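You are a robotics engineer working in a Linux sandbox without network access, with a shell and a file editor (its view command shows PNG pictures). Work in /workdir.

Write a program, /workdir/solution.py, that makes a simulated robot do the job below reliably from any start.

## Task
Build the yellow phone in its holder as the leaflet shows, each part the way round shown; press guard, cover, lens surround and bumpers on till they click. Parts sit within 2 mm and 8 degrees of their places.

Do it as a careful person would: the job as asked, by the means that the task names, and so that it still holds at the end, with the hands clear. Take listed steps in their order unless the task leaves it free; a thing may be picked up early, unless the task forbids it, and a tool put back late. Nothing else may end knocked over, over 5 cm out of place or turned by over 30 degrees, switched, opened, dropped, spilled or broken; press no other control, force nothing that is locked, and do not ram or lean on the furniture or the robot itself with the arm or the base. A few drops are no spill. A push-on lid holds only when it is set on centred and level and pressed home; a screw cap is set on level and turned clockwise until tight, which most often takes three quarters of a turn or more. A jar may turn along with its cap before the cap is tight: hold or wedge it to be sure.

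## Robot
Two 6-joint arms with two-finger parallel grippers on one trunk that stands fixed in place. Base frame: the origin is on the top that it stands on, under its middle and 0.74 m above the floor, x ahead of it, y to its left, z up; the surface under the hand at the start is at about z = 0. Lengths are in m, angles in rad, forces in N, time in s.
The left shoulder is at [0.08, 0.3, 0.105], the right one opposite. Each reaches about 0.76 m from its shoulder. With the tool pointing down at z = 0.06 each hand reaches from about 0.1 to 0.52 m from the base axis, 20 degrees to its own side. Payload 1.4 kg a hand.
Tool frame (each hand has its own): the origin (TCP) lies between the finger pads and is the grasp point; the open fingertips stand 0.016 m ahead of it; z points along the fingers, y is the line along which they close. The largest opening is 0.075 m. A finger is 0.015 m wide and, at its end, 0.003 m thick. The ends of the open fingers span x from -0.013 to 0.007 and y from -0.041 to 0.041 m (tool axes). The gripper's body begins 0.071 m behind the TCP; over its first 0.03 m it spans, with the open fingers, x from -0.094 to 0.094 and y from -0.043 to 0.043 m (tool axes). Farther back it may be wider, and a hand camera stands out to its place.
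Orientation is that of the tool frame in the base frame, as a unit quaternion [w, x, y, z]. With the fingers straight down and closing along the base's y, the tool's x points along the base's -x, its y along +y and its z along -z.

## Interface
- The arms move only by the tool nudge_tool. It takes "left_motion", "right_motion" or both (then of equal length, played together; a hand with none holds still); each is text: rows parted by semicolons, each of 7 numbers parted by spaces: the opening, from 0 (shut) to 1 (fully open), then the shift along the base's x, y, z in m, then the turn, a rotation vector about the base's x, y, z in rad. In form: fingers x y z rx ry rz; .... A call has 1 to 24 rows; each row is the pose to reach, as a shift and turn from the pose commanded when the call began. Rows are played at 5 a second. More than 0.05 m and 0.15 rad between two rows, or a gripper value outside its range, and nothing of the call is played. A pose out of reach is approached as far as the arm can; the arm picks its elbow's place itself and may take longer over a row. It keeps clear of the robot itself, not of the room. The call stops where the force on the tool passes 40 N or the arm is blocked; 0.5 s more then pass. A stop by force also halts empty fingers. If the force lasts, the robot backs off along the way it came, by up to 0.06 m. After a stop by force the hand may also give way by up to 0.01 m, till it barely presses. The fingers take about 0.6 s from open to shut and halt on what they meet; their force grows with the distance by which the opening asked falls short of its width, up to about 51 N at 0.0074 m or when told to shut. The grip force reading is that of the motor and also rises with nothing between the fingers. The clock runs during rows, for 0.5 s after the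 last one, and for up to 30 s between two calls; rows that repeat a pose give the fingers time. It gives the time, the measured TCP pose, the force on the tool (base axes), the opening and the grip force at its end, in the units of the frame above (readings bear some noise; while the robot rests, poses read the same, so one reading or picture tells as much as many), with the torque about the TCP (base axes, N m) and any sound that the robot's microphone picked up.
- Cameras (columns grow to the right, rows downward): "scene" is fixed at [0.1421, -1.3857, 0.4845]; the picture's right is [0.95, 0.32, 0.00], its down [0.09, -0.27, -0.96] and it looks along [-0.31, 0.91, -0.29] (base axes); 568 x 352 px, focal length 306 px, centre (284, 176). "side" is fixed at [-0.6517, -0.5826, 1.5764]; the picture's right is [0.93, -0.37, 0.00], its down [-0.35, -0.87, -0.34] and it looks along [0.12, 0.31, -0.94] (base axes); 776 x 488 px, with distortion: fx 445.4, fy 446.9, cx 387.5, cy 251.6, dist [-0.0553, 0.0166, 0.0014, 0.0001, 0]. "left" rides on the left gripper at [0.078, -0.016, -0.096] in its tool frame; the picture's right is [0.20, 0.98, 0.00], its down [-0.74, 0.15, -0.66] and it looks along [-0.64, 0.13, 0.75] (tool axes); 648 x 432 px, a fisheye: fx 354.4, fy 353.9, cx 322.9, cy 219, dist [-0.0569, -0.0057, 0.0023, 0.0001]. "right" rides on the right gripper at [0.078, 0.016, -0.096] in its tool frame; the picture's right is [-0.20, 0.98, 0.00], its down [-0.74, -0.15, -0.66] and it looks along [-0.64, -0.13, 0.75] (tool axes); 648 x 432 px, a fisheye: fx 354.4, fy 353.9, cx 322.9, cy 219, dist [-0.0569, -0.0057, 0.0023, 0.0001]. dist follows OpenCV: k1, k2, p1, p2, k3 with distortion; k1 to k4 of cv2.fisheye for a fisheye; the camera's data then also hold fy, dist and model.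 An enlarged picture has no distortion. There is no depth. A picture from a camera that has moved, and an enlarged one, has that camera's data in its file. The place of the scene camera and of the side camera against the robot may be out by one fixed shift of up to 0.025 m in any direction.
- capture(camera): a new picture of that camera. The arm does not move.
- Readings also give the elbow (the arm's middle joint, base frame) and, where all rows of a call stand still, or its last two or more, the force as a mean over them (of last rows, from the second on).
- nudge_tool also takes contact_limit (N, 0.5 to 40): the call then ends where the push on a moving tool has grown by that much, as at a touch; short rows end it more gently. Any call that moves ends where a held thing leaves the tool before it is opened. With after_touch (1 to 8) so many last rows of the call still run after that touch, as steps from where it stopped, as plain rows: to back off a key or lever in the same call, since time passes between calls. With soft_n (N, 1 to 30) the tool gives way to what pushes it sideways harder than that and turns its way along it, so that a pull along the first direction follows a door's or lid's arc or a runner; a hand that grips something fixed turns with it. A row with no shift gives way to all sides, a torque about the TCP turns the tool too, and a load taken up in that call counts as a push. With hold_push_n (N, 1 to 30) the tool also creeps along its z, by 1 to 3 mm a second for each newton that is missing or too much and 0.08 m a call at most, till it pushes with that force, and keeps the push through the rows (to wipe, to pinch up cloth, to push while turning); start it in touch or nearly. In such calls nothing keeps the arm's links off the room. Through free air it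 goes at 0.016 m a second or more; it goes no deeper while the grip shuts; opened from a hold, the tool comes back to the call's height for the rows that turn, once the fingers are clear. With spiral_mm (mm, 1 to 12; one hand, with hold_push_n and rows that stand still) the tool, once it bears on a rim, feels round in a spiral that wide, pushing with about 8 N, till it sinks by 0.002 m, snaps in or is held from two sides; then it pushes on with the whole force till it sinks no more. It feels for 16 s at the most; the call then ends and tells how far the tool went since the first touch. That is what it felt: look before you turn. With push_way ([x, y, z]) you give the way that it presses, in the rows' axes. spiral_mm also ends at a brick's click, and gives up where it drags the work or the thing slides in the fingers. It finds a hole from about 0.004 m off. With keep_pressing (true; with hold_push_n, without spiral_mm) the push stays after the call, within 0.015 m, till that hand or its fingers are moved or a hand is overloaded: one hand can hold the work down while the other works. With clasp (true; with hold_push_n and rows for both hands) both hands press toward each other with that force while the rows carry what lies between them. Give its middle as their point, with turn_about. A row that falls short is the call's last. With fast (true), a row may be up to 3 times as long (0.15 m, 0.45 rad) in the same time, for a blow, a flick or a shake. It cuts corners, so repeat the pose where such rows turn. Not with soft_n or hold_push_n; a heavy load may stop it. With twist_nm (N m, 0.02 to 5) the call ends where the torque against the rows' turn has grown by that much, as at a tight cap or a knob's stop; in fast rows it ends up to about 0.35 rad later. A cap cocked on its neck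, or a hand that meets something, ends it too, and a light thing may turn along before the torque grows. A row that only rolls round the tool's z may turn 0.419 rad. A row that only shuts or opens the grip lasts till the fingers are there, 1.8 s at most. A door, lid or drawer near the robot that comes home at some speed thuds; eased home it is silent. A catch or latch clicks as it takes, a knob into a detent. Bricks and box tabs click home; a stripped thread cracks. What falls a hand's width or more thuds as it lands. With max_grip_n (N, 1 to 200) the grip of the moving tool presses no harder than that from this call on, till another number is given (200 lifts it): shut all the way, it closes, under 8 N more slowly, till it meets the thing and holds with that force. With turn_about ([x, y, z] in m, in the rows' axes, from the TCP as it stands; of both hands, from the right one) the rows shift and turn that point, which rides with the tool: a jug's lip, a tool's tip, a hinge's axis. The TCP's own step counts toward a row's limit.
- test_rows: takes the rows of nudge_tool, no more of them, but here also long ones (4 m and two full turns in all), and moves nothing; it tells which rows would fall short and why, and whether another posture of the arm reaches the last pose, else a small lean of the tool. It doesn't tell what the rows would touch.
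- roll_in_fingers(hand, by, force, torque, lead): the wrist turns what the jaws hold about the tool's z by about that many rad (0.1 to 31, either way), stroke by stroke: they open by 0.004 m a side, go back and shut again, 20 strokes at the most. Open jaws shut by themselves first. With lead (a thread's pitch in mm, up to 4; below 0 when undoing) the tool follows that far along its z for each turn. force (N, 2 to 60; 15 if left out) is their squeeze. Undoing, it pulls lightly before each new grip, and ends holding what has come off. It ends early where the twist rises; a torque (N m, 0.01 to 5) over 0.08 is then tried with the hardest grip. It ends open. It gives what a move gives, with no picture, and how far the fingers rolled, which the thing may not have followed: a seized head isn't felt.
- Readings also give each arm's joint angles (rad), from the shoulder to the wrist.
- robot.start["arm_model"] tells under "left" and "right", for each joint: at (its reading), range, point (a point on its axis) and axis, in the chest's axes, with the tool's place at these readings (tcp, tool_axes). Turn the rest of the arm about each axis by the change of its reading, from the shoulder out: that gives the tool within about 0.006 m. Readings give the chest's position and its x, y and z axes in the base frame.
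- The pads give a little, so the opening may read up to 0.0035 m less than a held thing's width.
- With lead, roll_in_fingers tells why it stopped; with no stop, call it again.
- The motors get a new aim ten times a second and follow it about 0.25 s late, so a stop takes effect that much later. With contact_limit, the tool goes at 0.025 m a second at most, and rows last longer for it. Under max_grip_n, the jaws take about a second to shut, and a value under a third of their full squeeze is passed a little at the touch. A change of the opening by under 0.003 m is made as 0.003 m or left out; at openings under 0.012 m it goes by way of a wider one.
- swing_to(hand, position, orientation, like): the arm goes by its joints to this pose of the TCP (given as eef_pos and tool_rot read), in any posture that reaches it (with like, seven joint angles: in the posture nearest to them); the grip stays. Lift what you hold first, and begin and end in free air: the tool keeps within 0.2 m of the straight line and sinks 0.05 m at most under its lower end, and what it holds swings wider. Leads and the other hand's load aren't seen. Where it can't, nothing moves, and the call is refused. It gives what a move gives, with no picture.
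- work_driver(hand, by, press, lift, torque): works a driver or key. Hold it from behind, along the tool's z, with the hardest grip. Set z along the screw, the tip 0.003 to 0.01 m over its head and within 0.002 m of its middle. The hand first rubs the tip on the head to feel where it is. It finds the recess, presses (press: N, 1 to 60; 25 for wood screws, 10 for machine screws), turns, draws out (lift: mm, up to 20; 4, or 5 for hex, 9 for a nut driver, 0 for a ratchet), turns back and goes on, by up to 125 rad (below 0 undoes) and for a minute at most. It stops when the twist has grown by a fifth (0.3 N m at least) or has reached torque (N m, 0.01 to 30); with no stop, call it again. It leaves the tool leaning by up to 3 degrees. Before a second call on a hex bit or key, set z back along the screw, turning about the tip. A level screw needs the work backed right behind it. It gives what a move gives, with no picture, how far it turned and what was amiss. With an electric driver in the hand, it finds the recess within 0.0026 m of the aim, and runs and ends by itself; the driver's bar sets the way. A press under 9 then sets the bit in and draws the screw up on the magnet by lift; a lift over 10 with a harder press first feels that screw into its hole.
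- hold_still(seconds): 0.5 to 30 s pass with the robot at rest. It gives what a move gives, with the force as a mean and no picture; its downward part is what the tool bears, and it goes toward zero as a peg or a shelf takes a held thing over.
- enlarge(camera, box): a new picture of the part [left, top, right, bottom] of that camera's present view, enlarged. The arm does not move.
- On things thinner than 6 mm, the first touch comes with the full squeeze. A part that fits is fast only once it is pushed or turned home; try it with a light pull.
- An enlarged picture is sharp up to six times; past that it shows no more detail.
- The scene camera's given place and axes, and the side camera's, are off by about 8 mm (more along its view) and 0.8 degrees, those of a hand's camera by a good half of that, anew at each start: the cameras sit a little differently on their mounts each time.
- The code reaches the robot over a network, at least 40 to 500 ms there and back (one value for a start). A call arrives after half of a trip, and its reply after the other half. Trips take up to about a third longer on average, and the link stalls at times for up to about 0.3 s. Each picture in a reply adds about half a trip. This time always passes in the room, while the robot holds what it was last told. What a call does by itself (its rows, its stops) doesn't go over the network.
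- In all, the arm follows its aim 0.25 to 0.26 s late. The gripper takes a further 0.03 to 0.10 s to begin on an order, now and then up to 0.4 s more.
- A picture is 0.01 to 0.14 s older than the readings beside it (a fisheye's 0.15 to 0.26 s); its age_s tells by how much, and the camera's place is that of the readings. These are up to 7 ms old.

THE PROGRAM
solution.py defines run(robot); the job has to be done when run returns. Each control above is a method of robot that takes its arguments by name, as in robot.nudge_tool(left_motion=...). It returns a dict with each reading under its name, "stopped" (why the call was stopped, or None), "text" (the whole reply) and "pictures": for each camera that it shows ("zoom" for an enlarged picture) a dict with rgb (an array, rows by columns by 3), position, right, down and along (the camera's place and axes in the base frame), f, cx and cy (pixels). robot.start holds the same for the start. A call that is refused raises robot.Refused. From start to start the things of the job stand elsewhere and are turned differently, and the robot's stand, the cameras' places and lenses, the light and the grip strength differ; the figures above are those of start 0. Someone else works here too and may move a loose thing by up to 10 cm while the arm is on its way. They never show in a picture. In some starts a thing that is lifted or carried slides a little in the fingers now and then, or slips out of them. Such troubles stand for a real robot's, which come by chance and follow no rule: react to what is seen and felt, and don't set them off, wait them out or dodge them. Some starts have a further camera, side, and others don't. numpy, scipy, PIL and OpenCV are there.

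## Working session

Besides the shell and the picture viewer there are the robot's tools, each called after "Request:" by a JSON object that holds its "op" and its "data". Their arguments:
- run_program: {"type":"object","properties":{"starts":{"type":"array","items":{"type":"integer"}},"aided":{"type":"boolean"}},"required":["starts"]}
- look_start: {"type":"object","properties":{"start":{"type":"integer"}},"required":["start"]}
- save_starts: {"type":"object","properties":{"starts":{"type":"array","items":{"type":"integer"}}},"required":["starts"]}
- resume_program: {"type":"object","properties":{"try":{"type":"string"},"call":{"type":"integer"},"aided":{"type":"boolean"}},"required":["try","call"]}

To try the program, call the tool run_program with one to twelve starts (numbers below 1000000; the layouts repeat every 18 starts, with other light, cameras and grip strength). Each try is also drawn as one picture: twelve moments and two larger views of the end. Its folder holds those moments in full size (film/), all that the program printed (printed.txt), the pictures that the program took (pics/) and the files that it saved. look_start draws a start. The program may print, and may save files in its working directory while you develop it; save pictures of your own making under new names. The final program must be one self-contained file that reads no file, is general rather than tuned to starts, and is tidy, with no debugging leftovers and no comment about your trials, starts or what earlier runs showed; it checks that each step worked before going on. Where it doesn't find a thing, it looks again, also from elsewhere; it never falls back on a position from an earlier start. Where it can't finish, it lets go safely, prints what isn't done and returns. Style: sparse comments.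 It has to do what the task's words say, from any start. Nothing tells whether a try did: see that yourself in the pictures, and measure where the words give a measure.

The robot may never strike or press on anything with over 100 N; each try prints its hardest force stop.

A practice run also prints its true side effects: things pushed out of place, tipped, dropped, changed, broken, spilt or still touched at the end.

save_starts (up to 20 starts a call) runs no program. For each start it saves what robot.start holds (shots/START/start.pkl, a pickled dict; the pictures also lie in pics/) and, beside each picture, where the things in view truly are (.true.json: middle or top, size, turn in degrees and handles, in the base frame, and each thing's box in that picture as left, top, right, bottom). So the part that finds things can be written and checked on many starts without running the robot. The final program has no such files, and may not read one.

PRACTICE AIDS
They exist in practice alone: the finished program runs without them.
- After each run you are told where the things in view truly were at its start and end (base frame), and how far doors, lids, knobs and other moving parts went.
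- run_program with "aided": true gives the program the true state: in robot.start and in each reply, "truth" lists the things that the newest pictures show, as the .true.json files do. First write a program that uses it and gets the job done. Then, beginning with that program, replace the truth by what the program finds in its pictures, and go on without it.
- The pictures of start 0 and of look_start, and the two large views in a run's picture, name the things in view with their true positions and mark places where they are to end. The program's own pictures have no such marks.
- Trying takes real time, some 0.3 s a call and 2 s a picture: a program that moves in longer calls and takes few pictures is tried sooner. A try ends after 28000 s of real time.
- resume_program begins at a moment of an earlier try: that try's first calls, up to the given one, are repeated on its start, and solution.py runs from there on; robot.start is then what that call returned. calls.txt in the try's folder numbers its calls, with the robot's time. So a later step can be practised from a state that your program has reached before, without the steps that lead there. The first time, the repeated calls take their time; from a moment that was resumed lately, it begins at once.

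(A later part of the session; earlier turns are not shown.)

```bash
cd /workdir; cat src/i_sight.py
```

```text
# Per colour: log brightness against the mat's, log red / green, log blue / green; then their spreads.
TINTS = np.array([
    (-0.05, -0.72, 0.34, 0.35, 0.07, 0.05), (-0.85, -0.06, 0.05, 0.22, 0.07, 0.08), (-0.45, -0.07, 0.05, 0.2, 0.05, 0.05),
    (0.27, -0.05, 0.02, 0.25, 0.05, 0.045), (0.12, 0.04, -0.12, 0.35, 0.035, 0.035), (0.0, -0.03, 0.01, 0.17, 0.05, 0.045),
    (0.47, -0.02, -0.01, 0.18, 0.04, 0.04), (-0.28, 0.82, -0.03, 0.22, 0.15, 0.12), (-0.1, 0.52, -0.95, 0.25, 0.09, 0.24),
    (-0.2, 0.36, -0.68, 0.25, 0.08, 0.2), (-0.12, 0.19, -0.8, 0.25, 0.06, 0.16), (-0.52, -0.92, -0.42, 0.25, 0.17, 0.1),
    (-0.43, -0.48, 0.64, 0.25, 0.1, 0.1)])
BLUE_MAT = 0
ALL_COLOURS = range(len(TINTS))


def tint_density(tint, colour, side):
    """The log density of a colour; side faces are darker, and bluer above the mat."""
    mean, spread = TINTS[colour, :3], np.diag(TINTS[colour, 3:] ** 2)
    if side:
        bounce = np.array([-0.06, -0.19, 0.14])
        mean, spread = mean + bounce - 0.42 * X, 1.3 * spread + np.outer(bounce, bounce)
    root = np.linalg.cholesky(inv(spread)).T
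    far = cv2.transform(tint, np.c_[root, -root @ mean])
    return np.float32(np.log(np.linalg.det(root))) - 4.5 * np.log1p(cv2.transform(far * far, np.ones((1, 3)) / 6))


def measure_tint(view, balance):
    """Brightness and colour of each pixel, freed from the light; the mat in view updates the balance."""
    rgb = view.smooth(0.7)
    small = rgb[4::8, 4::8]
    r, g, b = np.moveaxis(small, -1, 0) + 1
    mat = (g > 1.6 * r) & (b > 1.12 * g) & (b < 1.7 * g) & (g > 40) & (b < 250)
    if mat.sum() > 300:
        balance.append(np.median(small[mat] / g[mat, None], 0))
    gains = ((0.455, 1, 1.43) / np.median(balance, 0)).astype(np.float32)
    r, g, b = np.moveaxis(small * gains, -1, 0) + 1
    table = (abs(r / g - 1.04) < 0.05) & (abs(b / g - 0.88) < 0.05)
    weight = (mat | table).astype(np.float32) + 1e-6
    light = np.log(g / np.where(table, 1.19, 1)).astype(np.float32)
    overall = (light * weight).sum() / weight.sum()
    near = [cv2.GaussianBlur(a, (0, 0), 7) for a in (weight * (light - overall), weight)]
    light = cv2.resize(overall + near[0] / (near[1] + 0.05), rgb.shape[1::-1])
    logs = np.log(rgb * gains * (120 / np.exp(light))[..., None] + 8) - np.float32(np.log(128))
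    return cv2.transform(logs, np.array([[1 / 3] * 3, [1, -1, 0], [0, -1, 1]]))


def fit_part(view, kind, T, doubt, reaches, others=(), prior=None):
    def edges(T):
        points, tangents, outward, rim, _ = kind.shape.visible_edges(T, view.eye, others)
        return points, tangents, outward, np.where(rim, 1, 0.5), lambda inner, _, outer: norm(
            (inner - outer) * np.sqrt(200 / (inner + outer + 20).mean(-1, keepdims=True)))

    return Fit(view, edges, T, doubt, reaches, prior)


def doubt_in(T, shifts, turns):
    """A covariance from spreads (mm, degrees) along the axes of T."""
    R = np.kron(np.eye(2), T[:3, :3])
    return R * np.r_[shifts, np.array(turns) * DEG] ** 2 @ R.T


def attitudes(kind, leaning):
    """The orientations to try for a part."""
    if leaning:
        k = np.arange(120) + 0.5
        tips = np.arccos(1 - k / 60)[:, None] * np.c_[np.cos(2.4 * k), np.sin(2.4 * k), 0 * k]
        spins = np.arange(0, 360 / (kind.symmetry or 360), 15) * DEG
        return (turn(tips)[:, None] @ turn(Z * spins[:, None])).reshape(-1, 3, 3)
    sides = [(0 * X, kind.symmetry or 360), (np.pi * X, kind.symmetry or 360)]
    if kind.chunky:
        sides += [(np.pi / 2 * axis, 1) for axis in (X, Y)[:1 + (kind.symmetry == 2)]]
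    step = 10 if kind.radius < 20 else 5
    return np.array([turn(Z * yaw * DEG) @ turn(tip) for tip, n in sides for yaw in np.arange(0, 360 / n, step)])


class Sight:
    """Looks for parts in a view, against what is known to be there already."""

    def __init__(self, view, arm, bench, without=()):
        self.view, self.bench, self.without = view, bench, without
        self.relief = bench.relief(*without)
        self.hand = arm.hand_solids(view.T @ inv(arm.mount(arm.errors)))
        self.known = np.zeros(view.rgb.shape[:2], np.uint16)
        for points, colours, alone in bench.scenery(without):
            self.mark(points, colours, alone)
        for points in arm.hand_hulls(view.T @ inv(arm.mount(arm.errors))):
            self.mark(points, ALL_COLOURS)
        tint = measure_tint(view, arm.balance)
        self.density = np.array([[tint_density(tint, c, side) for c in ALL_COLOURS] for side in (0, 1)])
        self.weigh()

    def mark(self, points, colours, alone=False):
        """Notes the colours that a known thing brings into the picture."""
        points = points[unit(points - self.view.eye) @ self.view.T[:3, 2] > 0.1]
        if len(points) > 2:
            mask = np.zeros(self.known.shape, np.uint8)
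            cv2.fillConvexPoly(mask, cv2.convexHull(self.view.project(points).astype(np.int32)), 1)
            mask = (mask if alone else cv2.dilate(mask, np.ones((7, 7), np.uint8))) > 0
            self.known[mask] = sum(1 << c for c in set(colours)) | self.known[mask] * (not alone)

    def weigh(self):
        ground = np.maximum(self.density[0, [BLUE_MAT, TABLE]].max(0), 0.5)
        for c in ALL_COLOURS:
            ground = np.where(self.known & (1 << c), np.maximum(ground, self.density[:, c].max(0)), ground)
        self.evidence = np.clip((self.density - ground) / 3, -1, 1)
        self.evidence[:, :, self.known == sum(1 << c for c in ALL_COLOURS)] = 0
        # Silver that does not face up mirrors whatever is near.
        self.evidence[1, SILVER] = np.maximum(self.evidence[0, SILVER], -0.15)
        self.evidence[..., [0, -1], :] = self.evidence[..., [0, -1]] = 0

    def agree(self, colours, up, uv):
        """The evidence for colours at pixels."""
        h, w = self.known.shape
        u, v = np.clip(uv[..., 0] + 0.5, 0, w - 1).astype(int), np.clip(uv[..., 1] + 0.5, 0, h - 1).astype(int)
        return self.evidence.ravel()[(((up < 0.8) * len(TINTS) + colours) * h + v) * w + u]

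    def clues(self, kind, middle, size):
        """Points whose surroundings show the colours of a part."""
        axes = [np.arange(-s / 2, s / 2, 1.5) for s in size]
        points = np.stack(np.meshgrid(*axes, [0], indexing='ij'), -1)[:, :, 0] + (*middle[:2], MAT_TOP + 4)
        best = self.evidence[:, kind.colours].max((0, 1))
        found = np.maximum(sample(cv2.blur(best, (3, 3)), self.view.project(points)), 0) * self.view.sees(points)
        mean = cv2.GaussianBlur(found.astype(np.float32), (0, 0), kind.radius / 3.3)
        peak = (mean == cv2.dilate(mean, np.ones((int(kind.radius) // 2 * 2 + 1,) * 2))) & (mean > 0.12)
        alone = mean - cv2.GaussianBlur(mean, (0, 0), kind.radius / 1.2)
        return points[peak & (alone > 0.05)][np.argsort(-alone[peak & (alone > 0.05)])]

    def rests(self, kind, point, R):
        """The poses on the ray through a point in which a part, turned by R, rests on something."""
        under = -((kind.hull - kind.middle) @ R[2]).min()
        levels = np.arange(32, -1, -0.25)
        ray = (point - self.view.eye) / (point - self.view.eye)[2]
        ground = self.relief.at(point + ray * (levels + under - point[2])[:, None])
        levels = set(ground[abs(ground - levels) < 0.2])
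        if MAT_TOP in levels and not kind.chunky and R[2, 2] > 0.99:
            levels.add(STAND)
        return [pose(point + ray * (z + under - point[2]) - R @ kind.middle, R) for z in levels]

    def colour_scores(self, kind, faces, R, point, steps):
        """How much of the picture a part explains, for each step from the point and each orientation."""
        normals = faces[:, 3:6] @ np.swapaxes(R, 1, 2)
        weight = faces[:, 6] * np.maximum(normals @ unit(self.view.eye - point), 0)
        shown = np.argsort(-weight, 1)[:, :len(faces) * 6 // 10]
        uv = self.view.project((faces[shown, :3] - kind.middle) @ np.swapaxes(R, 1, 2) + point)
        weight, up = np.take_along_axis(weight, shown, 1), np.take_along_axis(normals[..., 2], shown, 1)
        shifts = self.view.project(point + steps) - self.view.project(point)
        return np.array([(weight * self.agree(faces[shown, 7].astype(int), up, uv + s)).sum(1) for s in shifts])

    def lattice(self, n, spread):
        return np.stack(np.mgrid[-n:n + 1, -n:n + 1], -1).reshape(-1, 2) * spread / n @ self.view.T[:3, :2].T

    def guesses(self, kind, point, spread, R, axes, most):
        """The distinct poses near a point that fit the colours best, refined by turns about the axes."""
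        steps = self.lattice(4 if len(R) < 400 else 3, spread)
        scores = self.colour_scores(kind, kind.sparse, R, point, steps)
        least = max(0.6 * scores.max(), 0.03 * np.prod(kind.size[:2]))
        while scores.max() > least and (most := most - 1) >= 0:
            k, m = np.unravel_index(scores.argmax(), scores.shape)
            scores[:, (R * R[m]).sum((1, 2)) > 2.6] = 0
            middle, best = point + steps[k], R[m]
            for size in (1, 0.6, 0.35):
                turns = turn(np.vstack([0 * Z, axes, -axes]) * size * 9 * DEG / max(kind.radius / 15, 1)) @ best
                fine = self.lattice(1, size * spread / 6)
                near = self.colour_scores(kind, kind.shape.faces, turns, middle, fine)
                k, m = np.unravel_index(near.argmax(), near.shape)
                middle, best = middle + fine[k], turns[m]
            yield middle, best

    def judge(self, kind, T, doubt, reaches, prior=None):
        """A part fitted to the edges, with how much of the picture it explains and how well."""
        others = self.hand + self.bench.solids(T[:3, 3], 25 + kind.radius, *self.without)
        fit = fit_part(self.view, kind, T, doubt, reaches, others, prior)
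        part = Part(kind, fit.T)
        points, area, colours, up = kind.shape.visible_faces(fit.T, self.view.eye, others)
        uv = self.view.project(points)
        area = area * self.view.inside(uv)
        colour = area @ self.agree(colours, up, uv)
        part.share, part.support = colour / (area.sum() + 0.2 * np.prod(kind.size[:2])), fit.support
        part.worth = colour + 2.5 * fit.count * kind.step * (2 * fit.support - 0.6)
        return part

    def right_end(self, part):
        """Turns a bumper over if the end that shows has a hole and should not, or the other way round."""
        facing = unit(self.view.eye - part.middle) @ part.T[:3, 2]
        if part.kind is not BUMPER or abs(facing) < 0.22:
            return part
        top_shows = facing > 0
        angles = np.arange(0, 360, 15)[:, None] * DEG
        rings = np.hstack([np.cos(angles), np.sin(angles), 0 * angles]) * np.array([1, 2, 3.7])[:, None, None]
        points = apply(part.T, rings + top_shows * BUMPER.size[2] * Z)
        red = sample(self.view.smooth(0.7), self.view.project(points))[..., 0]
        if (np.percentile(red[:2], 30) < 0.78 * np.median(red[2])) == top_shows:
            part.T = part.T @ pose(BUMPER.size[2] * Z, turn(np.pi * X))
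        return part

    def lying(self, kind, point, spread, most=3):
        """The best fits of a part that lies flat near a point."""
        doubt = doubt_in(pose(), (1.5, 1.5, 0.2), (0.2, 0.2, 5))
        parts = [self.judge(kind, T, doubt, kind.step * np.array([2, 1.2, 0.7, 0.4]))
                 for middle, R in self.guesses(kind, point, spread, attitudes(kind, False), Z[None], most)
                 for T in self.rests(kind, middle, R)]
        if kind is BUMPER:
            parts = [self.judge(kind, self.right_end(part).T, doubt, (0.7, 0.4)) for part in parts]
        return parts

    def follow(self, part, spread, doubt, axis=Z):
        """A part found again near its pose; it may have turned a little about the axis."""
        kind = part.kind
        turns = turn(axis * np.arange(-2, 3)[:, None] * 8 * DEG / max(kind.radius / 15, 1)) @ part.T[:3, :3]
        starts = [part.T] + [pose(middle - R @ kind.middle, R)
                             for middle, R in self.guesses(kind, part.middle, spread, turns, axis[None], 1)]
        reaches = kind.step * np.array([2, 1.2, 0.7, 0.4])
        return by_worth(self.right_end(self.judge(kind, T, doubt, reaches, part.T)) for T in starts)[0]

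    def propped(self, kind, T):
        """A free fit, moved along the line of sight till the part touches what is under it."""
        T = self.judge(kind, T, doubt_in(pose(), (2, 2, 2), (10, 10, 10)), kind.step * np.array([2.5, 1.6, 1])).T
        ray = unit(apply(T, kind.middle) - self.view.eye)
        poses = shifted(T, np.arange(-25, 25, 0.25)[:, None] * ray)
        T = poses[np.argmax(self.relief.lift(poses, kind.shape.faces[:, :3]) > 0.4)]
        part = self.judge(kind, T, doubt_in(pose(), (1, 1, 0.3), (5, 5, 5)), (1, 0.7, 0.4))
        return self.right_end(part)

    def examine(self, kinds, point, spread, last):
        """Fits of these kinds of part near a point, best first; leaning ones too if none lies clearly flat."""
        found = by_worth(part for kind in kinds for part in self.lying(kind, point, spread, 5))
        if not found or found[0].support < 0.8:
            starts = [(part.kind, part.T) for part in found[:2]] + [
                (last.kind, shifted(last.T, step)) for step in self.lattice(1, 3)] + [
                (kind, pose(middle - R @ kind.middle, R)) for kind in kinds if kind.chunky
                for middle, R in self.guesses(kind, point, spread, attitudes(kind, True), np.eye(3), 10)]
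            found = by_worth(found + [self.propped(*start) for start in starts])
        return found


def agreed(sights, parts):
    """The fits that all the sights together bear out best, each as the last sight shows it."""
    for part in parts:
        doubt = doubt_in(pose(), (1.5, 1.5, 0.2), (0.2, 0.2, 4)) if part.flat else doubt_in(pose(), [1.5] * 3, [4] * 3)
        fits = [part]
        for sight in sights:
            reaches = part.kind.step * np.array([3, 2, 1.2, 0.7, 0.4])
            fits.append(sight.right_end(sight.judge(part.kind, fits[-1].T, doubt, reaches)))
        fits[-1].worth = np.mean([fit.worth for fit in fits[1:]])
        fits[-1].support = np.mean([fit.support for fit in fits[1:]])
        yield fits[-1]


def by_worth(parts):
    """The parts, best first; a leaning one has to be clearly better than one that lies flat."""
    return sorted(parts, key=lambda part: -part.worth * (1 if part.flat else 0.85))


def find_leaflet(views):
    """The pose of the leaflet's foot, where the paper begins behind the mat, or None."""
    steps, count = 0, 0
    for view in views:
        colours, points, seen = view.from_above((225, 0, LEAFLET_FOOT), (110, 640), 1.0)
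        light = np.log(colours[..., 0] + 10)
        seen = seen[4:] & seen[:-4] & (norm(points[4:] - view.eye) < 400)
        steps += np.clip(light[4:] - light[:-4], -0.1, 0.3) * (colours[:-4, :, 2] < 1.15 * colours[:-4, :, 0]) * seen
        count += seen
    steps = (steps - 0.1 * count) / np.maximum(count, 1)
    best = 20, None
    for slope in np.arange(-0.1, 0.1, 0.004):
        rows = np.arange(len(steps))[:, None] + (slope * points[0, :, 1]).round().astype(int)
        sums = np.take_along_axis(steps, np.clip(rows, 0, len(steps) - 1), 0).cumsum(1)
        score = sums[:, 420:] - sums[:, :-420]
        score[np.argmax(score.max(1) > 0.6 * score.max()) + 3:] = 0
        i, j = np.unravel_index(score.argmax(), score.shape)
        if score[i, j] > best[0]:
            foot = pose((points[i + 2, 0, 0], 0, 0), turn(-Z * slope))
            best = score[i, j], foot @ pose(Y * points[0, j + 210, 1])
    return best[1]


def overlap(a, b):
    """Whether two found parts claim the same room."""
    def inside(p, q):
        return (abs(apply(inv(p.T), q.middle) - p.kind.middle) < p.kind.middle + p.kind.size * (0.5, 0.5, 0) + 4).all()
    return inside(a, b) or inside(b, a)


def sift(sight, kinds, middle, size):
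    """All fits of these kinds of part that a view suggests."""
    found = []
    for kind in kinds:
        for point in sight.clues(kind, middle, size)[:6 if kind.radius < 15 else 2]:
            found += sight.lying(kind, point, 3 + kind.radius / 4)
    return [part for part in found if part.share > 0.1 and part.support > 0.25]
```

```bash
cd /workdir; cat src/j_plan.py
```

```text
TILTS = np.array([0, 8, -8, 16, -16, 24, -24, 32, -32, 39, -39]) * DEG
EASY = 9.0


class Move:
    """A way to take a part to a goal. The hold is the part's pose in the tool's axes."""

    def __init__(self, arm, part, hold, width, opening, goal, cost):
        self.arm, self.part, self.hold, self.goal, self.cost = arm, part, hold, goal, cost
        self.width, self.opening, self.least, self.final = width, opening, 0.6 * width, False

    @property
    def outline(self):
        return apply(self.hold, self.part.kind.hull)

    def drop(self, relief):
        """How far over the goal the part must be let go for the fingers to have room."""
        return max(relief.lift(self.goal @ inv(self.hold), hand_points(self.width, self.width + 2.5, 0.3)), 0)

    def clear(self, relief):
        """The height over the goal at which neither part nor hand would touch, were they somewhat off."""
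        points = np.vstack([apply(self.hold, self.part.kind.shape.edges[:, :3]), hand_points(self.width, self.width, 0)])
        return relief.lift(shifted(self.goal @ inv(self.hold), 3 * np.array([X, Y, -X, -Y])), points).max()


def closing_ways(part):
    """The lines along which the fingers can close on a part, with its width along each."""
    R, size = part.T[:3, :3], part.kind.size
    if part.kind.symmetry:
        return [(s * R[:, i], size[i]) for i in (0, 1) for s in (1, -1) if abs(R[2, i]) < 0.65 and size[i] < 66]
    if abs(R[2, 2]) > 0.97:
        return [(R @ turn(Z * a) @ X, size[0]) for a in np.arange(0, 360, 30) * DEG]
    return [(s * unit(np.cross(Z, R[:, 2])), size[0]) for s in (1, -1)]


def pad_area(part, tools):
    """The area in which a pad meets the part, and its middle's distance from the part's."""
    heights = np.arange(0.9 if part.kind.chunky else 0.1, 9, 0.2)
    pad = np.stack(np.meshgrid(np.linspace(-5, 5, 11), 0, -heights), -1).reshape(-1, 3)
    half = np.r_[part.kind.body.half, part.kind.body.z[1] / 2]
    holds = inv(part.T @ pose(half[2] * Z)) @ tools
    points = pad @ np.swapaxes(holds[:, :3, :3], 1, 2) + holds[:, None, :3, 3]
    on = (abs(points) < half).all(-1)
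    if not part.kind.symmetry:
        on &= norm(points[..., :2]) < 1.5
    count = on.sum(1)
    return count * (0.2 if part.kind.symmetry else 0.5), norm(
        (points * on[..., None]).sum(1) / np.maximum(count, 1)[:, None] * (1, 1, 0.3))


def grasp_families(part, relief):
    """For each closing line and tilt, the tool poses that hold the part and touch nothing else."""
    kind = part.kind
    body = apply(part.T, kind.body.hull())
    middle, height = body.mean(0), kind.body.z[1]
    for way, width in closing_ways(part):
        down = unit(way[2] * way - Z)
        side = np.cross(way, down)
        top, span = ((middle - body) @ down).max(), ((body - middle) @ side).max()
        openings = np.minimum(width + np.array([10, 6, 3.5]), OPEN)
        rooms = [hand_points(width, opening, margin) for opening, margin in zip(openings, (1.5, 1, 0.3))]
        for tilt in TILTS:
            depths = [d - 5.6 * abs(np.sin(tilt)) for d in (0.75, 1.4, 1.9, 2.4, 3.0, 3.8, 4.6, 5.6, 6.8, 8, 10)
                      if d < 2 * top + 0.8 + 3 * abs(tilt)]
            offsets = (0, 15, -15, 30, -30) if span > 50 else np.array([0, 2, -2, 4, -4, 6.5, -6.5]) + 4 * tilt
            spots = np.array([middle + side * u + down * (d - top) for u in offsets for d in depths])
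            tools = pose(spots, turn(way * tilt) @ np.c_[side, way, down])
            area, lever = pad_area(part, tools)
            free = np.array([relief.lift(tools, room) < -min(0.6, height / 5) for room in rooms])
            choice = free.argmax(0)
            cost = 25 / (area + 1) + 1.2 * lever / (span + 3) + 4 * tilt ** 2 + np.array([0, 0.5, 2])[choice]
            good = free.any(0) & (area > min(8, 5 * height))
            if good.any():
                yield tools[good], width, openings[choice[good]], cost[good]


def reach_cost(arm, tools):
    margin = np.minimum(arm.ease(tools), arm.joints_for(shifted(tools, 30 * Z))[1] + 0.02)
    return np.where(margin > 0.04, np.maximum(0.25 - margin, 0) * 5, np.inf)


def transfers(arms, part, goals, extra, relief, slack):
    """The best move to each goal that can be reached, cheapest first. Drops over slack count against it."""
    families = list(grasp_families(part, relief))
    if not families or not len(goals):
        return []
    carries = goals @ inv(part.T)
    firsts = np.array([family[0][0] for family in families])
    lasts = carries @ firsts[:, None]
    reach = np.full((len(arms),) + lasts.shape[:2], np.inf)
    for cost, arm in zip(reach, arms):
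        first = reach_cost(arm, firsts)
        rows, columns = np.nonzero(np.isfinite(first)[:, None] & (lasts[..., 2, 2] < -0.74))
        if len(rows):
            cost[rows, columns] = first[rows] + reach_cost(arm, lasts[rows, columns])
    bounds = reach.min(0) + np.array([family[3].min() for family in families])[:, None] + extra
    moves = {}
    for i, k in zip(*np.unravel_index(np.argsort(bounds, None)[:400], bounds.shape)):
        if bounds[i, k] < (moves[k].cost if k in moves else np.inf):
            tools, width, openings, costs = families[i]
            drop = np.maximum(relief.lift(carries[k] @ tools, hand_points(width, width + 2.5, 0.3)), 0)
            total = bounds[i, k] - costs.min() + costs + 0.1 * drop + 0.8 * np.maximum(drop - slack, 0)
            j = total.argmin()
            if drop[j] < slack + 7 and (k not in moves or total[j] < moves[k].cost):
                moves[k] = Move(arms[reach[:, i, k].argmin()], part, inv(tools[j]) @ part.T, width, openings[j],
                                goals[k], total[j])
    return sorted(moves.values(), key=lambda move: move.cost)


def free_spots(arms, kind, relief):
    """Roomy points of the mat: one handy for each arm and one for both."""
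    points = np.stack(np.mgrid[-170:190:2, -270:270:2, :1], -1)[:, :, 0] + MAT_TOP * Z
    room = 2 * cv2.distanceTransform((relief.at(points) == MAT_TOP).astype(np.uint8), cv2.DIST_L2, 5) - kind.radius
    awkward = [abs(norm(points - apply(arm.base, arm.chain.points[0]))  - 330) + 0.3 * norm(points) for arm in arms]
    costs = [cost + 4 * np.maximum(30 - room, 0) + 1000 * (room < 8) for cost in awkward + [np.max(awkward, 0)]]
    return np.unique([points.reshape(-1, 3)[cost.argmin()] for cost in costs], axis=0)


def resting_poses(part, up, spots, leans):
    """Poses on the mat in which the part's own direction `up` is on top, or nearly so."""
    now = part.T[2, :3]
    for lean in leans:
        top = turn(unit(np.cross(up, now)) * min(lean, np.arccos(np.clip(up @ now, -1, 1)))) @ up
        R = Rotation.align_vectors([Z], [top])[0].as_matrix()
        R = turn(Z * np.arange(0, 360, 30)[:, None] * DEG) @ R
        for spot in spots:
            centres = spot - (part.kind.hull - part.kind.middle).dot(top).min() * Z
            for T in pose(centres - R @ part.kind.middle, R):
                yield T, lean


def sides_of(part):
    """The directions of the part that can be on top when it rests, from upright to upside down."""
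    now = part.T[2, :3]
    across = [X, -X, Y, -Y] if part.kind.symmetry or abs(now[2]) > 0.97 else [unit(now * (1, 1, 0))]
    return [[Z], across if part.kind.chunky else [], [-Z]]


class Planner:
    """Chooses the next move for a part: to its place, or first onto the mat to turn it or take it anew."""

    def __init__(self, arms, bench, part, place):
        self.arms, self.place, self.relief = arms, place, bench.relief(part)
        self.spots = free_spots(arms, part.kind, self.relief)

    def staging(self, part, ups, leans):
        options = [option for up in ups if up @ part.T[2, :3] > -0.3
                   for option in resting_poses(part, up, self.spots, leans)]
        goals = np.array([T for T, _ in options]).reshape(-1, 4, 4)
        yaws = np.arctan2(goals[:, 1, 0], goals[:, 0, 0]) * (part.kind.symmetry or 0)
        tall = goals[:, 2, :3].dot(part.kind.size * (1, 1, 0)) ** 2 / part.kind.radius ** 2
        extra = np.array([4 * lean for _, lean in options]) + tall - (goals[:, 2, 2] > 0.9) * (np.cos(yaws) - 1) / 2
        return transfers(self.arms, part, goals, extra, self.relief, 0)

    def progress(self, part):
        """The moves that bring a part to its place or nearer to upright."""
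        rank = np.digitize(-part.T[2, 2], (-0.7, 0.7))
        if tilt_of(part.T) > 6 * DEG:
            for ups in sides_of(part)[:rank + (not part.flat)]:
                moves = [move for move in self.staging(part, ups, (0, 6 * DEG, 13 * DEG)) if move.cost < 2 * EASY]
                if moves:
                    return moves
            return []
        moves = transfers(self.arms, part, part.kind.alike(self.place), 0, self.relief, part.kind.mouth - 1)
        for move in moves:
            move.final = True
        return moves

    def plan(self, part):
        moves = self.progress(part)
        if moves and moves[0].final and moves[0].cost < EASY:
            return moves[0]
        options = [move for move in moves if not move.final][:8]
        if not options:
            sides = sum(sides_of(part), [])
            options = self.staging(part, [max(sides, key=lambda up: up @ part.T[2, :3])], (0,))[:12]
        limit = moves[0].cost - 2 if moves and moves[0].final else 1.5 * EASY
        for move in options:
            up = max(sum(sides_of(Part(part.kind, move.goal)), []), key=lambda up: up @ move.goal[2, :3])
            level = Rotation.align_vectors([Z], [move.goal[:3, :3] @ up])[0].as_matrix()
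            rest = Part(part.kind, pose(move.goal[:3, 3], level @ move.goal[:3, :3]))
            rest.T[2, 3] += MAT_TOP - rest.bottom
            if any(onward.cost < limit for onward in self.progress(rest)):
                return move
        return next(iter(moves + options), None)


def pressing_pose(arm, part, relief, beside):
    """A tool pose and opening with which the fingertips bear on the part's top and on nothing beside it."""
    # The surround is a ring: a fingertip goes aslant across each of its long sides.
    opening = 21.0 * (part.kind is SURROUND)
    way = part.middle - apply(arm.base, arm.chain.points[0])
    leans = np.arange(-4, 5)[:, None] * 8 * DEG
    if opening:
        R = (turn(Z * np.array([48, 132, 228, 312])[:, None] * DEG) @ DOWN @ turn(leans * Y)[:, None]).reshape(-1, 3, 3)
    else:
        rolls = turn(Z * np.arange(0, 360, 15)[:, None] * DEG) @ DOWN
        R = (turn(leans * unit(np.cross(Z, way)))[:, None] @ rolls).reshape(-1, 3, 3)
    R = R[np.isfinite(reach_cost(arm, pose(part.middle, R)))]
    if not len(R):
        raise Trouble(f'no way to press the {part.kind.name}')
    shifts = np.stack(np.mgrid[-2:3, -2:3, :1], -1).reshape(-1, 3) * 1.2 * (not opening)
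    # A leaning fingertip touches with its lowest corner, which is to come down near the middle.
    low = R[:, :, 0] * np.clip(-R[:, 2, :1] * 30, -5, 5)
    tools = pose(part.middle + shifts[:, None] - low, R).reshape(-1, 4, 4)
    tools = shifted(tools, relief.lift(tools, hand_points(opening - 0.6, opening, 0))[:, None] * Z)
    room = np.array([beside.lift(tools, hand_points(opening - 0.6, opening, margin)) < -0.3 for margin in (0.3, 1, 2, 3)])
    cost = (reach_cost(arm, tools) + 6 * (1 + tools[:, 2, 2]) ** 0.5 + 0.4 * np.repeat(norm(shifts), len(R))
            + 0.4 * norm(gap(tools, arm.tool)[:, 3:]) - room.sum(0) - 5 * room[0])
    return tools[cost.argmin()], opening
```

```bash
cd /workdir; cat src/k_work.py
```

```text
class Job:
    """Both arms and what they know of the bench."""

    TILES = [np.array([x, y, MAT_TOP]) for y in (0, 140, 280, -140, -280) for x in (155, 25, -105, -235)]

    def __init__(self, robot):
        self.bench = Bench()
        self.arms = [Arm(robot, side, self.bench.fixed) for side in ('left', 'right')]
        self.refuted = []

    def go(self, arm, T, grip=None):
        """Rises, crosses over and comes down to T, with the other arm out of the way."""
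        for other in self.arms:
            if other is not arm:
                park(other)
        step = gap(T, arm.tool)
        if norm(step[:2]) > 6 or norm(step[3:]) > 0.1:
            if arm.tool[2, 3] < CRUISE - 3:
                arm.rise(CRUISE - arm.tool[2, 3])
            arm.travel(shifted(T, max(CRUISE - T[2, 3], 0) * Z), grip, rest=0)
        if not arm.line(T, grip, pace=10, rest=1):
            arm.bar(T)

    def nearest(self, point):
        return sorted(self.arms, key=lambda arm: norm(point - apply(arm.base, arm.chain.points[0])) + 60 * arm.parked)

    def face(self, point, height, rolls):
        """Brings a hand to look at a point; gives its arm, or None."""
        for arm in self.nearest(point):
            for roll in rolls:
                T = facing(arm, point, height, roll)
                if T is not None:
                    try:
                        self.go(arm, T, OPEN)
                        return arm
                    except Trouble:
                        continue
        return None

    def look(self, arm, point, radius, rough, *without):
        """An enlarged view round a point. What it shows of the phone or the mat corrects the hand's pose."""
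        view = arm.look(point, radius)
        others = self.bench.solids(point, 2 * radius, *without)
        if arm.load:
            others += placed(arm.load.part.kind.shape.solids, arm.tool @ arm.load.hold)
        covered = any(part.seated and part.kind is COVER for part in self.bench.parts)
        doubt, reaches = ([3, 3, 2.5] + [0.5 * DEG] * 3, (7, 4, 2, 1, 0.5)) if rough else (
            [1, 1, 1] + [0.2 * DEG] * 3, (2, 1, 0.5))
        trust = (1, 0, 0) if OUTER.covers(point[None])[0] and radius < 100 else (1, 0.3, 0.6)
        fit = arm.fit_rig(view, doubt, reaches, trust, covered, others)
        trace('  rig %.2f' % fit.support, fit.count, gap(fit.T, arm.tool)[:3], gap(fit.T, arm.tool)[3:] / DEG, 'sd', np.sqrt(np.diag(fit.covariance))[:3])  #DBG
        arm.height_known = fit.count > 30 and fit.support > 0.4 and fit.covariance[2, 2] < 0.25
        if fit.count > 30 and fit.support > 0.4:
            if rough and fit.count > 80 and len(arm.sightings) < 30:
                arm.note_sighting(fit)
            arm.local = gap(fit.T, arm.true_pose(arm.q, arm.errors))
        view.T = arm.camera
        return view

    def adopt(self, found):
        """Takes the best finds for the parts that are not yet known."""
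        for part in by_worth(found):
            if self.bench.lacks(part.kind) and not any(overlap(part, other) for other in self.bench.parts) and not any(
                    other.kind is part.kind and overlap(part, other) for other in self.refuted):
                self.bench.add(part)
                trace('  adopt', describe(part))  #DBG

    def survey(self):
        """Finds the phone with both hands, then the leaflet and the parts."""
        for arm in self.arms:
            park(arm)
        views = []
        for arm, other, tiles in zip(self.arms, self.arms[::-1], (self.TILES[:12], self.TILES[12:])):
            park(other)
            settle_in(arm)
            for point in tiles + self.TILES[:4] * (arm is self.arms[1]):
                poses = [T for roll in (0, 1.3, -1.3) if (T := facing(arm, point, 150, roll)) is not None]
                if poses and not any(norm(point - seen) < 1 for _, seen, _ in views):
                    try:
                        self.go(arm, poses[0])
                    except Trouble:
                        continue
                    views.append((arm, point, self.look(arm, point, 110, True)))
                    log('tile', arm, views[-1][2], P=point)  #DBG
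        foot = find_leaflet([view for _, _, view in views])
        trace('leaflet', foot is not None and foot[:2, 3])  #DBG
        if foot is not None:
            self.bench.add_leaflet(foot)
        self.adopt([part for arm, point, view in views
                    for part in sift(Sight(view, arm, self.bench), KINDS, point, (340, 340))])

    def search(self, kind, near):
        """Looks for a part, first near a point and then ever farther from it."""
        found = []
        tiles = sorted(self.TILES + [point + (65, 70, 0) for point in self.TILES], key=lambda point: norm(point - near))
        for point in [np.r_[near[:2], MAT_TOP]] + tiles:
            rolls = np.roll((0, 1.3, -1.3), len(self.refuted))
            if arm := self.face(point, 150, rolls):
                sight = Sight(self.look(arm, point, 110, True), arm, self.bench)
                found += [part for part in sift(sight, [kind], point, (340, 340))
                          if not any(other.kind is kind and overlap(part, other) for other in self.refuted)]
                log('search', arm, sight.view, P=point, parts=found[-3:])  #DBG
                if any(part.sure for part in found):
                    break
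        self.adopt(by_worth(found)[:1] if any(part.sure for part in found) else found)

    def inspect(self, part):
        """Has a close look at a part, from more sides if in doubt. Gives it as it truly lies, or None."""
        kind, point = part.kind, part.middle
        self.bench.parts.remove(part)
        rivals = [other for other in KINDS if 0.6 < other.radius / kind.radius < 1.6 and (
            self.bench.lacks(other) or any(known.kind is other and not known.sure for known in self.bench.parts))]
        sights, guesses, best = [], [], None
        for rolls in ((0, 0.7, -0.7), (1.3, 1.8, 0.7), (-1.3, -1.8, -0.7)):
            if arm := self.face(point, 55, rolls):
                sights.append(Sight(self.look(arm, point, max(60, kind.radius + 20), True), arm, self.bench))
                guesses += sights[-1].examine(rivals, point, 4 + kind.radius / 8, part)[:6]
                best = next(iter(by_worth(agreed(sights, guesses) if sights[1:] else guesses)), None)
                trace('  inspect', describe(best))  #DBG
                log('inspect', arm, sights[-1].view, parts=[best])  #DBG
                if not best or best.flat and best.sure and best.support > (0.65 if best.T[2, 2] > 0 or sights[1:] else 0.8):
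                    break
        if best and best.support > 0.4 and best.share > min(0, 0.7 - best.support):
            if not self.bench.lacks(best.kind):
                self.bench.parts.remove(min((known for known in self.bench.parts if known.kind is best.kind and not known.seated),
                                            key=lambda known: known.worth))
            self.bench.add(best)
            if best.kind is kind:
                return best
        self.refuted.append(part)
        return None

    def feel_ground(self, arm, T):
        """Learns the hand's height by touching what lies under the open fingers at T."""
        relief, tips = self.bench.relief(), hand_points(arm.opening - 0.6, arm.opening, 0)
        for depth in range(5, 14, 4):
            arm.line(shifted(T, (relief.lift(T, tips) - depth) * Z), pace=2, rest=1)
            if arm.read[2, 3] - arm.aim[2, 3] > 3:
                trace('  ground', relief.lift(arm.tool, tips))  #DBG
                arm.local[2] += relief.lift(arm.tool, tips)
                return

    def track(self, arm, move, rough):
        """Finds the part anew from the hand that is about to take it."""
        part = move.part
        sight = Sight(self.look(arm, part.middle, max(60, part.kind.radius + 15), rough, part), arm, self.bench, [part])
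        shift, spin = (3, 4) if rough else (1.5, 2)
        doubt = doubt_in(pose(), (shift, shift, 0.05), (0.1, 0.1, spin)) if part.flat else doubt_in(
            pose(), (shift, shift, 0.5), [spin] * 3)
        seen = sight.follow(part, 2 * shift, doubt)
        trace('  track', describe(seen), gap(seen.T, part.T)[:3], gap(seen.T, part.T)[3:] / DEG)  #DBG
        log('track', arm, sight.view, parts=[seen])  #DBG
        if seen.support < 0.35 or seen.share < -0.55 or seen.T[:3, 2] @ part.T[:3, 2] < 0.7:
            raise Trouble(f'the {part.kind.name} is not as it was')
        part.T = seen.T
        return part.T @ inv(move.hold)

    def pick(self, move):
        arm, part = move.arm, move.part
        tool = part.T @ inv(move.hold)
        up = unit(Z - tool[:3, 1] * tool[2, 1])
        self.go(arm, shifted(tool, 18 * up), move.opening)
        tool = self.track(arm, move, True)
        arm.settle(shifted(tool, (part.kind.size[2] + 5) * up), 1)
        tool = self.track(arm, move, False)
        if not arm.line(tool, pace=3):
            arm.bar(tool)
        if part.flat and not arm.height_known and part.bottom < 1:
            self.feel_ground(arm, tool)
        for _ in range(4):
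            arm.settle(tool)
            tool = self.track(arm, move, False)
            miss = gap(tool, arm.tool)[:3] @ tool[:3, :3]
            trace('  miss', miss)  #DBG
            if (abs(miss) < (1, 0.9, 0.45 if part.kind.chunky else 0.35)).all():
                break
        arm.fingers(0, max_grip_n=12 if part.kind is BUMPER else 200)
        arm.fingers(0)
        trace('  held', arm.opening, move.width)  #DBG
        if not move.least < arm.opening < move.width + 1.5:
            raise Trouble(f'the fingers did not get hold of the {part.kind.name}')
        # The pads have centred the part and squared it to themselves.
        hold = inv(arm.tool) @ part.T
        way = hold[:3, :3] @ move.hold[1, :3]
        hold = shifted(hold, spin=np.cross(way, Y) * (Z + X if part.kind.symmetry else X))
        move.hold = shifted(hold, -apply(hold, part.kind.body.z[1] / 2 * Z)[1] * Y)
        arm.load = move
        self.bench.parts.remove(part)
        arm.rise(8, pace=4)

    def in_hand(self, arm, move, view, prior, rough):
        """The hold as the view shows it."""
        part, tool = Part(move.part.kind, arm.tool @ move.hold), arm.tool
        sight = Sight(view, arm, self.bench)
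        if rough:
            seen = sight.follow(part, 4, doubt_in(tool, (1.5, 0.3, 1.5), (0.5, 6, 0.7)), tool[:3, 1])
            slide = gap(seen.T, part.T)
            if norm(slide[:3]) > 1.2 or norm(slide[3:]) > 3 * DEG:
                prior = inv(tool) @ seen.T
            trace('  slide', describe(seen), slide[:3], slide[3:] / DEG)  #DBG
            part = seen
        seen = sight.judge(part.kind, part.T, doubt_in(tool, (0.4, 0.25, 0.25), (0.3, 0.6, 0.6)), (1, 0.6, 0.4), tool @ prior)
        move.hold = inv(tool) @ seen.T
        trace('  in hand', describe(seen), gap(move.hold, prior)[:3], gap(move.hold, prior)[3:] / DEG)  #DBG
        log('in hand', arm, view, parts=[seen])  #DBG
        return prior

    def let_go(self, arm):
        """Opens just enough. Fingers that jam on something would lift it, so they try again higher up."""
        move, opening = arm.load, min(arm.load.width + 2.6, OPEN)
        for _ in range(4):
            move.part.T, arm.load = arm.tool @ move.hold, None
            arm.fingers(opening, max_grip_n=200)
            arm.fingers(opening)
            if arm.opening > opening - 0.8:
                break
            trace('  JAMMED', arm.opening, opening)  #DBG
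            arm.fingers(0)
            arm.rise(2, pace=1)
        self.bench.parts.append(move.part)
        arm.rise(14, pace=3)

    def stage(self, move):
        """Sets the held part down on the mat."""
        arm, relief = move.arm, self.bench.relief()
        self.go(arm, shifted(move.goal @ inv(move.hold), 10 * Z))
        view = self.look(arm, arm.tool[:3, 3], 65, True)
        self.in_hand(arm, move, view, move.hold, True)
        goal = move.goal if tilt_of(move.goal @ inv(move.hold)) > 139 * DEG else arm.tool @ move.hold
        tool = goal @ inv(move.hold)
        points = np.vstack([move.outline, hand_points(move.width, move.width + 3, 0)])
        tool = shifted(tool, relief.lift(tool, points) * Z)
        arm.settle(shifted(tool, 2 * Z), 1)
        arm.line(shifted(tool, -1.2 * Z), pace=1, rest=1)
        self.let_go(arm)

    def line_up(self, move, prior, height, rough=False):
        """Looks at the held part and gives its miss from the pose at that height over its goal."""
        arm, goal = move.arm, move.goal
        view = self.look(arm, goal[:3, 3] + 5 * Z, view_radius(move.part.kind, goal), rough)
        prior[:] = self.in_hand(arm, move, view, prior, rough)
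        miss = gap(shifted(goal, height * Z), arm.tool @ move.hold)
        trace('  miss', miss[:3], miss[3:] / DEG)  #DBG
        return norm(miss[:2]) + abs(miss[5]) * move.part.kind.radius / 2, -miss[2]

    def insert(self, move):
        """Lines the held part up over its place, and lowers it in or lets it drop the last bit."""
        arm, kind, relief, prior = move.arm, move.part.kind, self.bench.relief(), move.hold.copy()

        def at(height):
            return shifted(move.goal @ inv(move.hold), height * Z)

        high = max(kind.mouth, move.clear(relief)) + 2.5
        self.go(arm, at(high + 3))
        self.line_up(move, prior, high + 3, True)
        caught = True
        for k in range(7):
            low = max(kind.mouth, move.drop(relief)) + 0.8
            if caught and high > low + 3:
                for _ in range(3):
                    arm.settle(at(high), 0.5)
                    if self.line_up(move, prior, high)[0] < 0.6:
                        break
                arm.line(at(low), pace=2)
            arm.settle(at(low), 0.35, 0.45)
            aside, above = self.line_up(move, prior, low)
            caught = above > 1.3
            trace('  down %.1f/%.1f/%.1f' % (high, low, above))  #DBG
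            if aside < 0.36 + 0.07 * k and above < 0.7 + 0.1 * k:
                break
        drop = move.drop(relief)
        trace('  drop', drop, 'mouth', kind.mouth)  #DBG
        if drop < kind.mouth - 0.5:
            arm.circle(at(drop - 1.5), np.r_[0, 1, 2, 2.5, np.linspace(3, 0, 12)], 0.15)
            if drop > 0.5:
                arm.circle(at(drop + 0.3), np.linspace(2, 0, 8))
        self.let_go(arm)

    def push(self, arm, top, most):
        """Presses ever harder, keeping the hand from tipping, till it clicks."""
        lean = np.zeros(3)
        for depth in range(13, 100, 7):
            if arm.clicked or arm.force[2] > most or not arm.line(shifted(top, -depth * Z, lean), pace=3, rest=1):
                break
            lean += gap(top, arm.tool)[3:]
        arm.line(shifted(top, -4 * Z), pace=8, rest=1)

    def seat(self, arm, part):
        """Presses a part home, rubbing it about if it sits too high, and checks that it is in."""
        kind, goal = part.kind, nearest_place(part)
        point, radius = goal[:3, 3] + 3 * Z, view_radius(part.kind, goal)
        part.T = goal
        top, opening = pressing_pose(arm, part, self.bench.relief(), self.bench.relief(part))
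        for rub in (0, 4, 6):
            sight = Sight(self.look(arm, point, radius, False, part), arm, self.bench, [part])
            seen = sight.follow(Part(kind, shifted(goal, kind.clicks * Z)), 3, doubt_in(goal, (1.5, 1.5, 0.7), (4, 4, 4)))
            off = gap(seen.T, goal)
            trace('  left', describe(seen), off[:3], off[3:] / DEG)  #DBG
            log('left', arm, sight.view, parts=[seen])  #DBG
            if seen.support < 0.3 or not lies_at(seen, goal):
                break
            start = shifted(top, off[:3] * (1, 1, 0) * (rub > 0))
            self.go(arm, shifted(start, 9 * Z), opening)
            self.look(arm, point, radius, True)
            arm.settle(shifted(start, (3 + kind.clicks + 2 * (rub > 0)) * Z), 0.7)
            if rub:
                arm.line(shifted(start, -3 * Z), pace=2)
                arm.circle(shifted(top, -3 * Z), np.r_[0, 1, 2, 3, [rub] * 6, np.linspace(rub, 0, 12)], 0)
            arm.line(shifted(top, -5 * Z), pace=2, rest=1)
            if kind.clicks:
                self.push(arm, top, kind.push)
                part.seated = arm.clicked
                trace('  pressed', rub, '0', arm.clicked)  #DBG
            else:
                view = self.look(arm, point, radius, False)
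                part.seated = abs(arm.tool[2, 3] - top[2, 3]) < 1.1
                trace('  pressed', rub, 'high %.2f' % (arm.tool[2, 3] - top[2, 3]), gap(arm.tool, top)[:2])  #DBG
                log('pressed', arm, view, parts=[part])  #DBG
            arm.rise(16, pace=5)
            if part.seated:
                return
            arm.fingers(OPEN)
        part.T = seen.T if seen.support > 0.3 else goal
        raise Trouble(f'the {kind.name} did not go home')

    def free_hands(self):
        """Sets down what a hand still holds, and lifts it clear."""
        for arm in self.arms:
            if arm.load:
                part = arm.load.part
                spot = min(free_spots([arm], part.kind, self.bench.relief()), key=lambda spot: norm(spot - arm.tool[:3, 3]))
                arm.load.goal = pose(spot + 5 * Z, (arm.tool @ arm.load.hold)[:3, :3])
                self.stage(arm.load)
            elif not arm.parked and arm.tool[2, 3] < CRUISE - 3:
                arm.fingers(max(arm.grip, min(arm.opening + 4, OPEN)) if arm.opening > 3 else arm.grip, max_grip_n=200)
                arm.rise(CRUISE - arm.tool[2, 3], pace=6)

    def install(self, kind, place):
        near, coaxed = place[:3, 3], False
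        for arm in self.arms:
            arm.clicked = False
        for _ in range(14):
            try:
                self.free_hands()
                loose = [part for part in self.bench.parts if part.kind is kind and not part.seated]
                if not loose:
                    self.search(kind, near)
                    continue
                part = min(loose, key=lambda part: norm(part.middle - place[:3, 3]))
                near = part.middle
                if not (part := self.inspect(part)):
                    continue
                move = Planner(self.arms, self.bench, part, place).plan(part)
                if lies_at(part, place) and not (move and coaxed):
                    coaxed = True
                    return self.seat(min(self.arms, key=lambda arm: arm.parked), part)
                if not move:
                    raise Trouble(f'no way to take the {kind.name}')
                trace('=====', kind.name, move.arm.side, 'final' if move.final else 'relay', 'cost %.1f' % move.cost, 'hold', move.hold[:3, 3], 'tilts', 180 - tilt_of(part.T @ inv(move.hold)) / DEG, 180 - tilt_of(move.goal @ inv(move.hold)) / DEG, move.width, move.opening, move.goal[:3, 3])  #DBG
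                self.pick(move)
                move.arm.clicked = coaxed = False
                if not move.final:
                    self.stage(move)
                    continue
                self.insert(move)
                coaxed = True
                return self.seat(move.arm, part)
            except Slipped as trouble:
                near = trouble.args[1]
                print(f'{kind.name}: {trouble.args[0]}')
                trace('!!!', trouble)  #DBG
            except Trouble as trouble:
                print(f'{kind.name}: {trouble}')
                trace('!!!', trouble)  #DBG
        raise Trouble(f'the {kind.name} is not in its place')


def nearest_place(part):
    """Of the poses that are right for a part, the one nearest to its own."""
    places = [T for place in part.kind.places for T in part.kind.alike(place)]
    return min(places, key=lambda T: norm(gap(T, part.T) * (1, 1, 1, 10, 10, 10)))


def lies_at(part, place):
    """Whether a part is so near its place that a finger can coax it in."""
    offs = gap(part.kind.alike(place), part.T)
    return norm(offs[0, :2]) < 5 and norm(offs[:, 3:]).min() < 25 * DEG


def view_radius(kind, goal):
    """Wide enough to show the part and the nearer end of the phone."""
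    return max(45, kind.radius + 15, 92 - abs(goal[1, 3]))


def run(robot):
    job = Job(robot)
    steps = [(kind, place) for kind in KINDS for place in kind.places]
    try:
        job.survey()
        while steps:
            job.install(*steps[0])
            steps.pop(0)
    except (Trouble, robot.Refused) as trouble:
        print(f'Gave up: {trouble}. Not built in:', ', '.join(kind.name for kind, _ in steps))
    job.free_hands()
    for arm in job.arms:
        park(arm)
```

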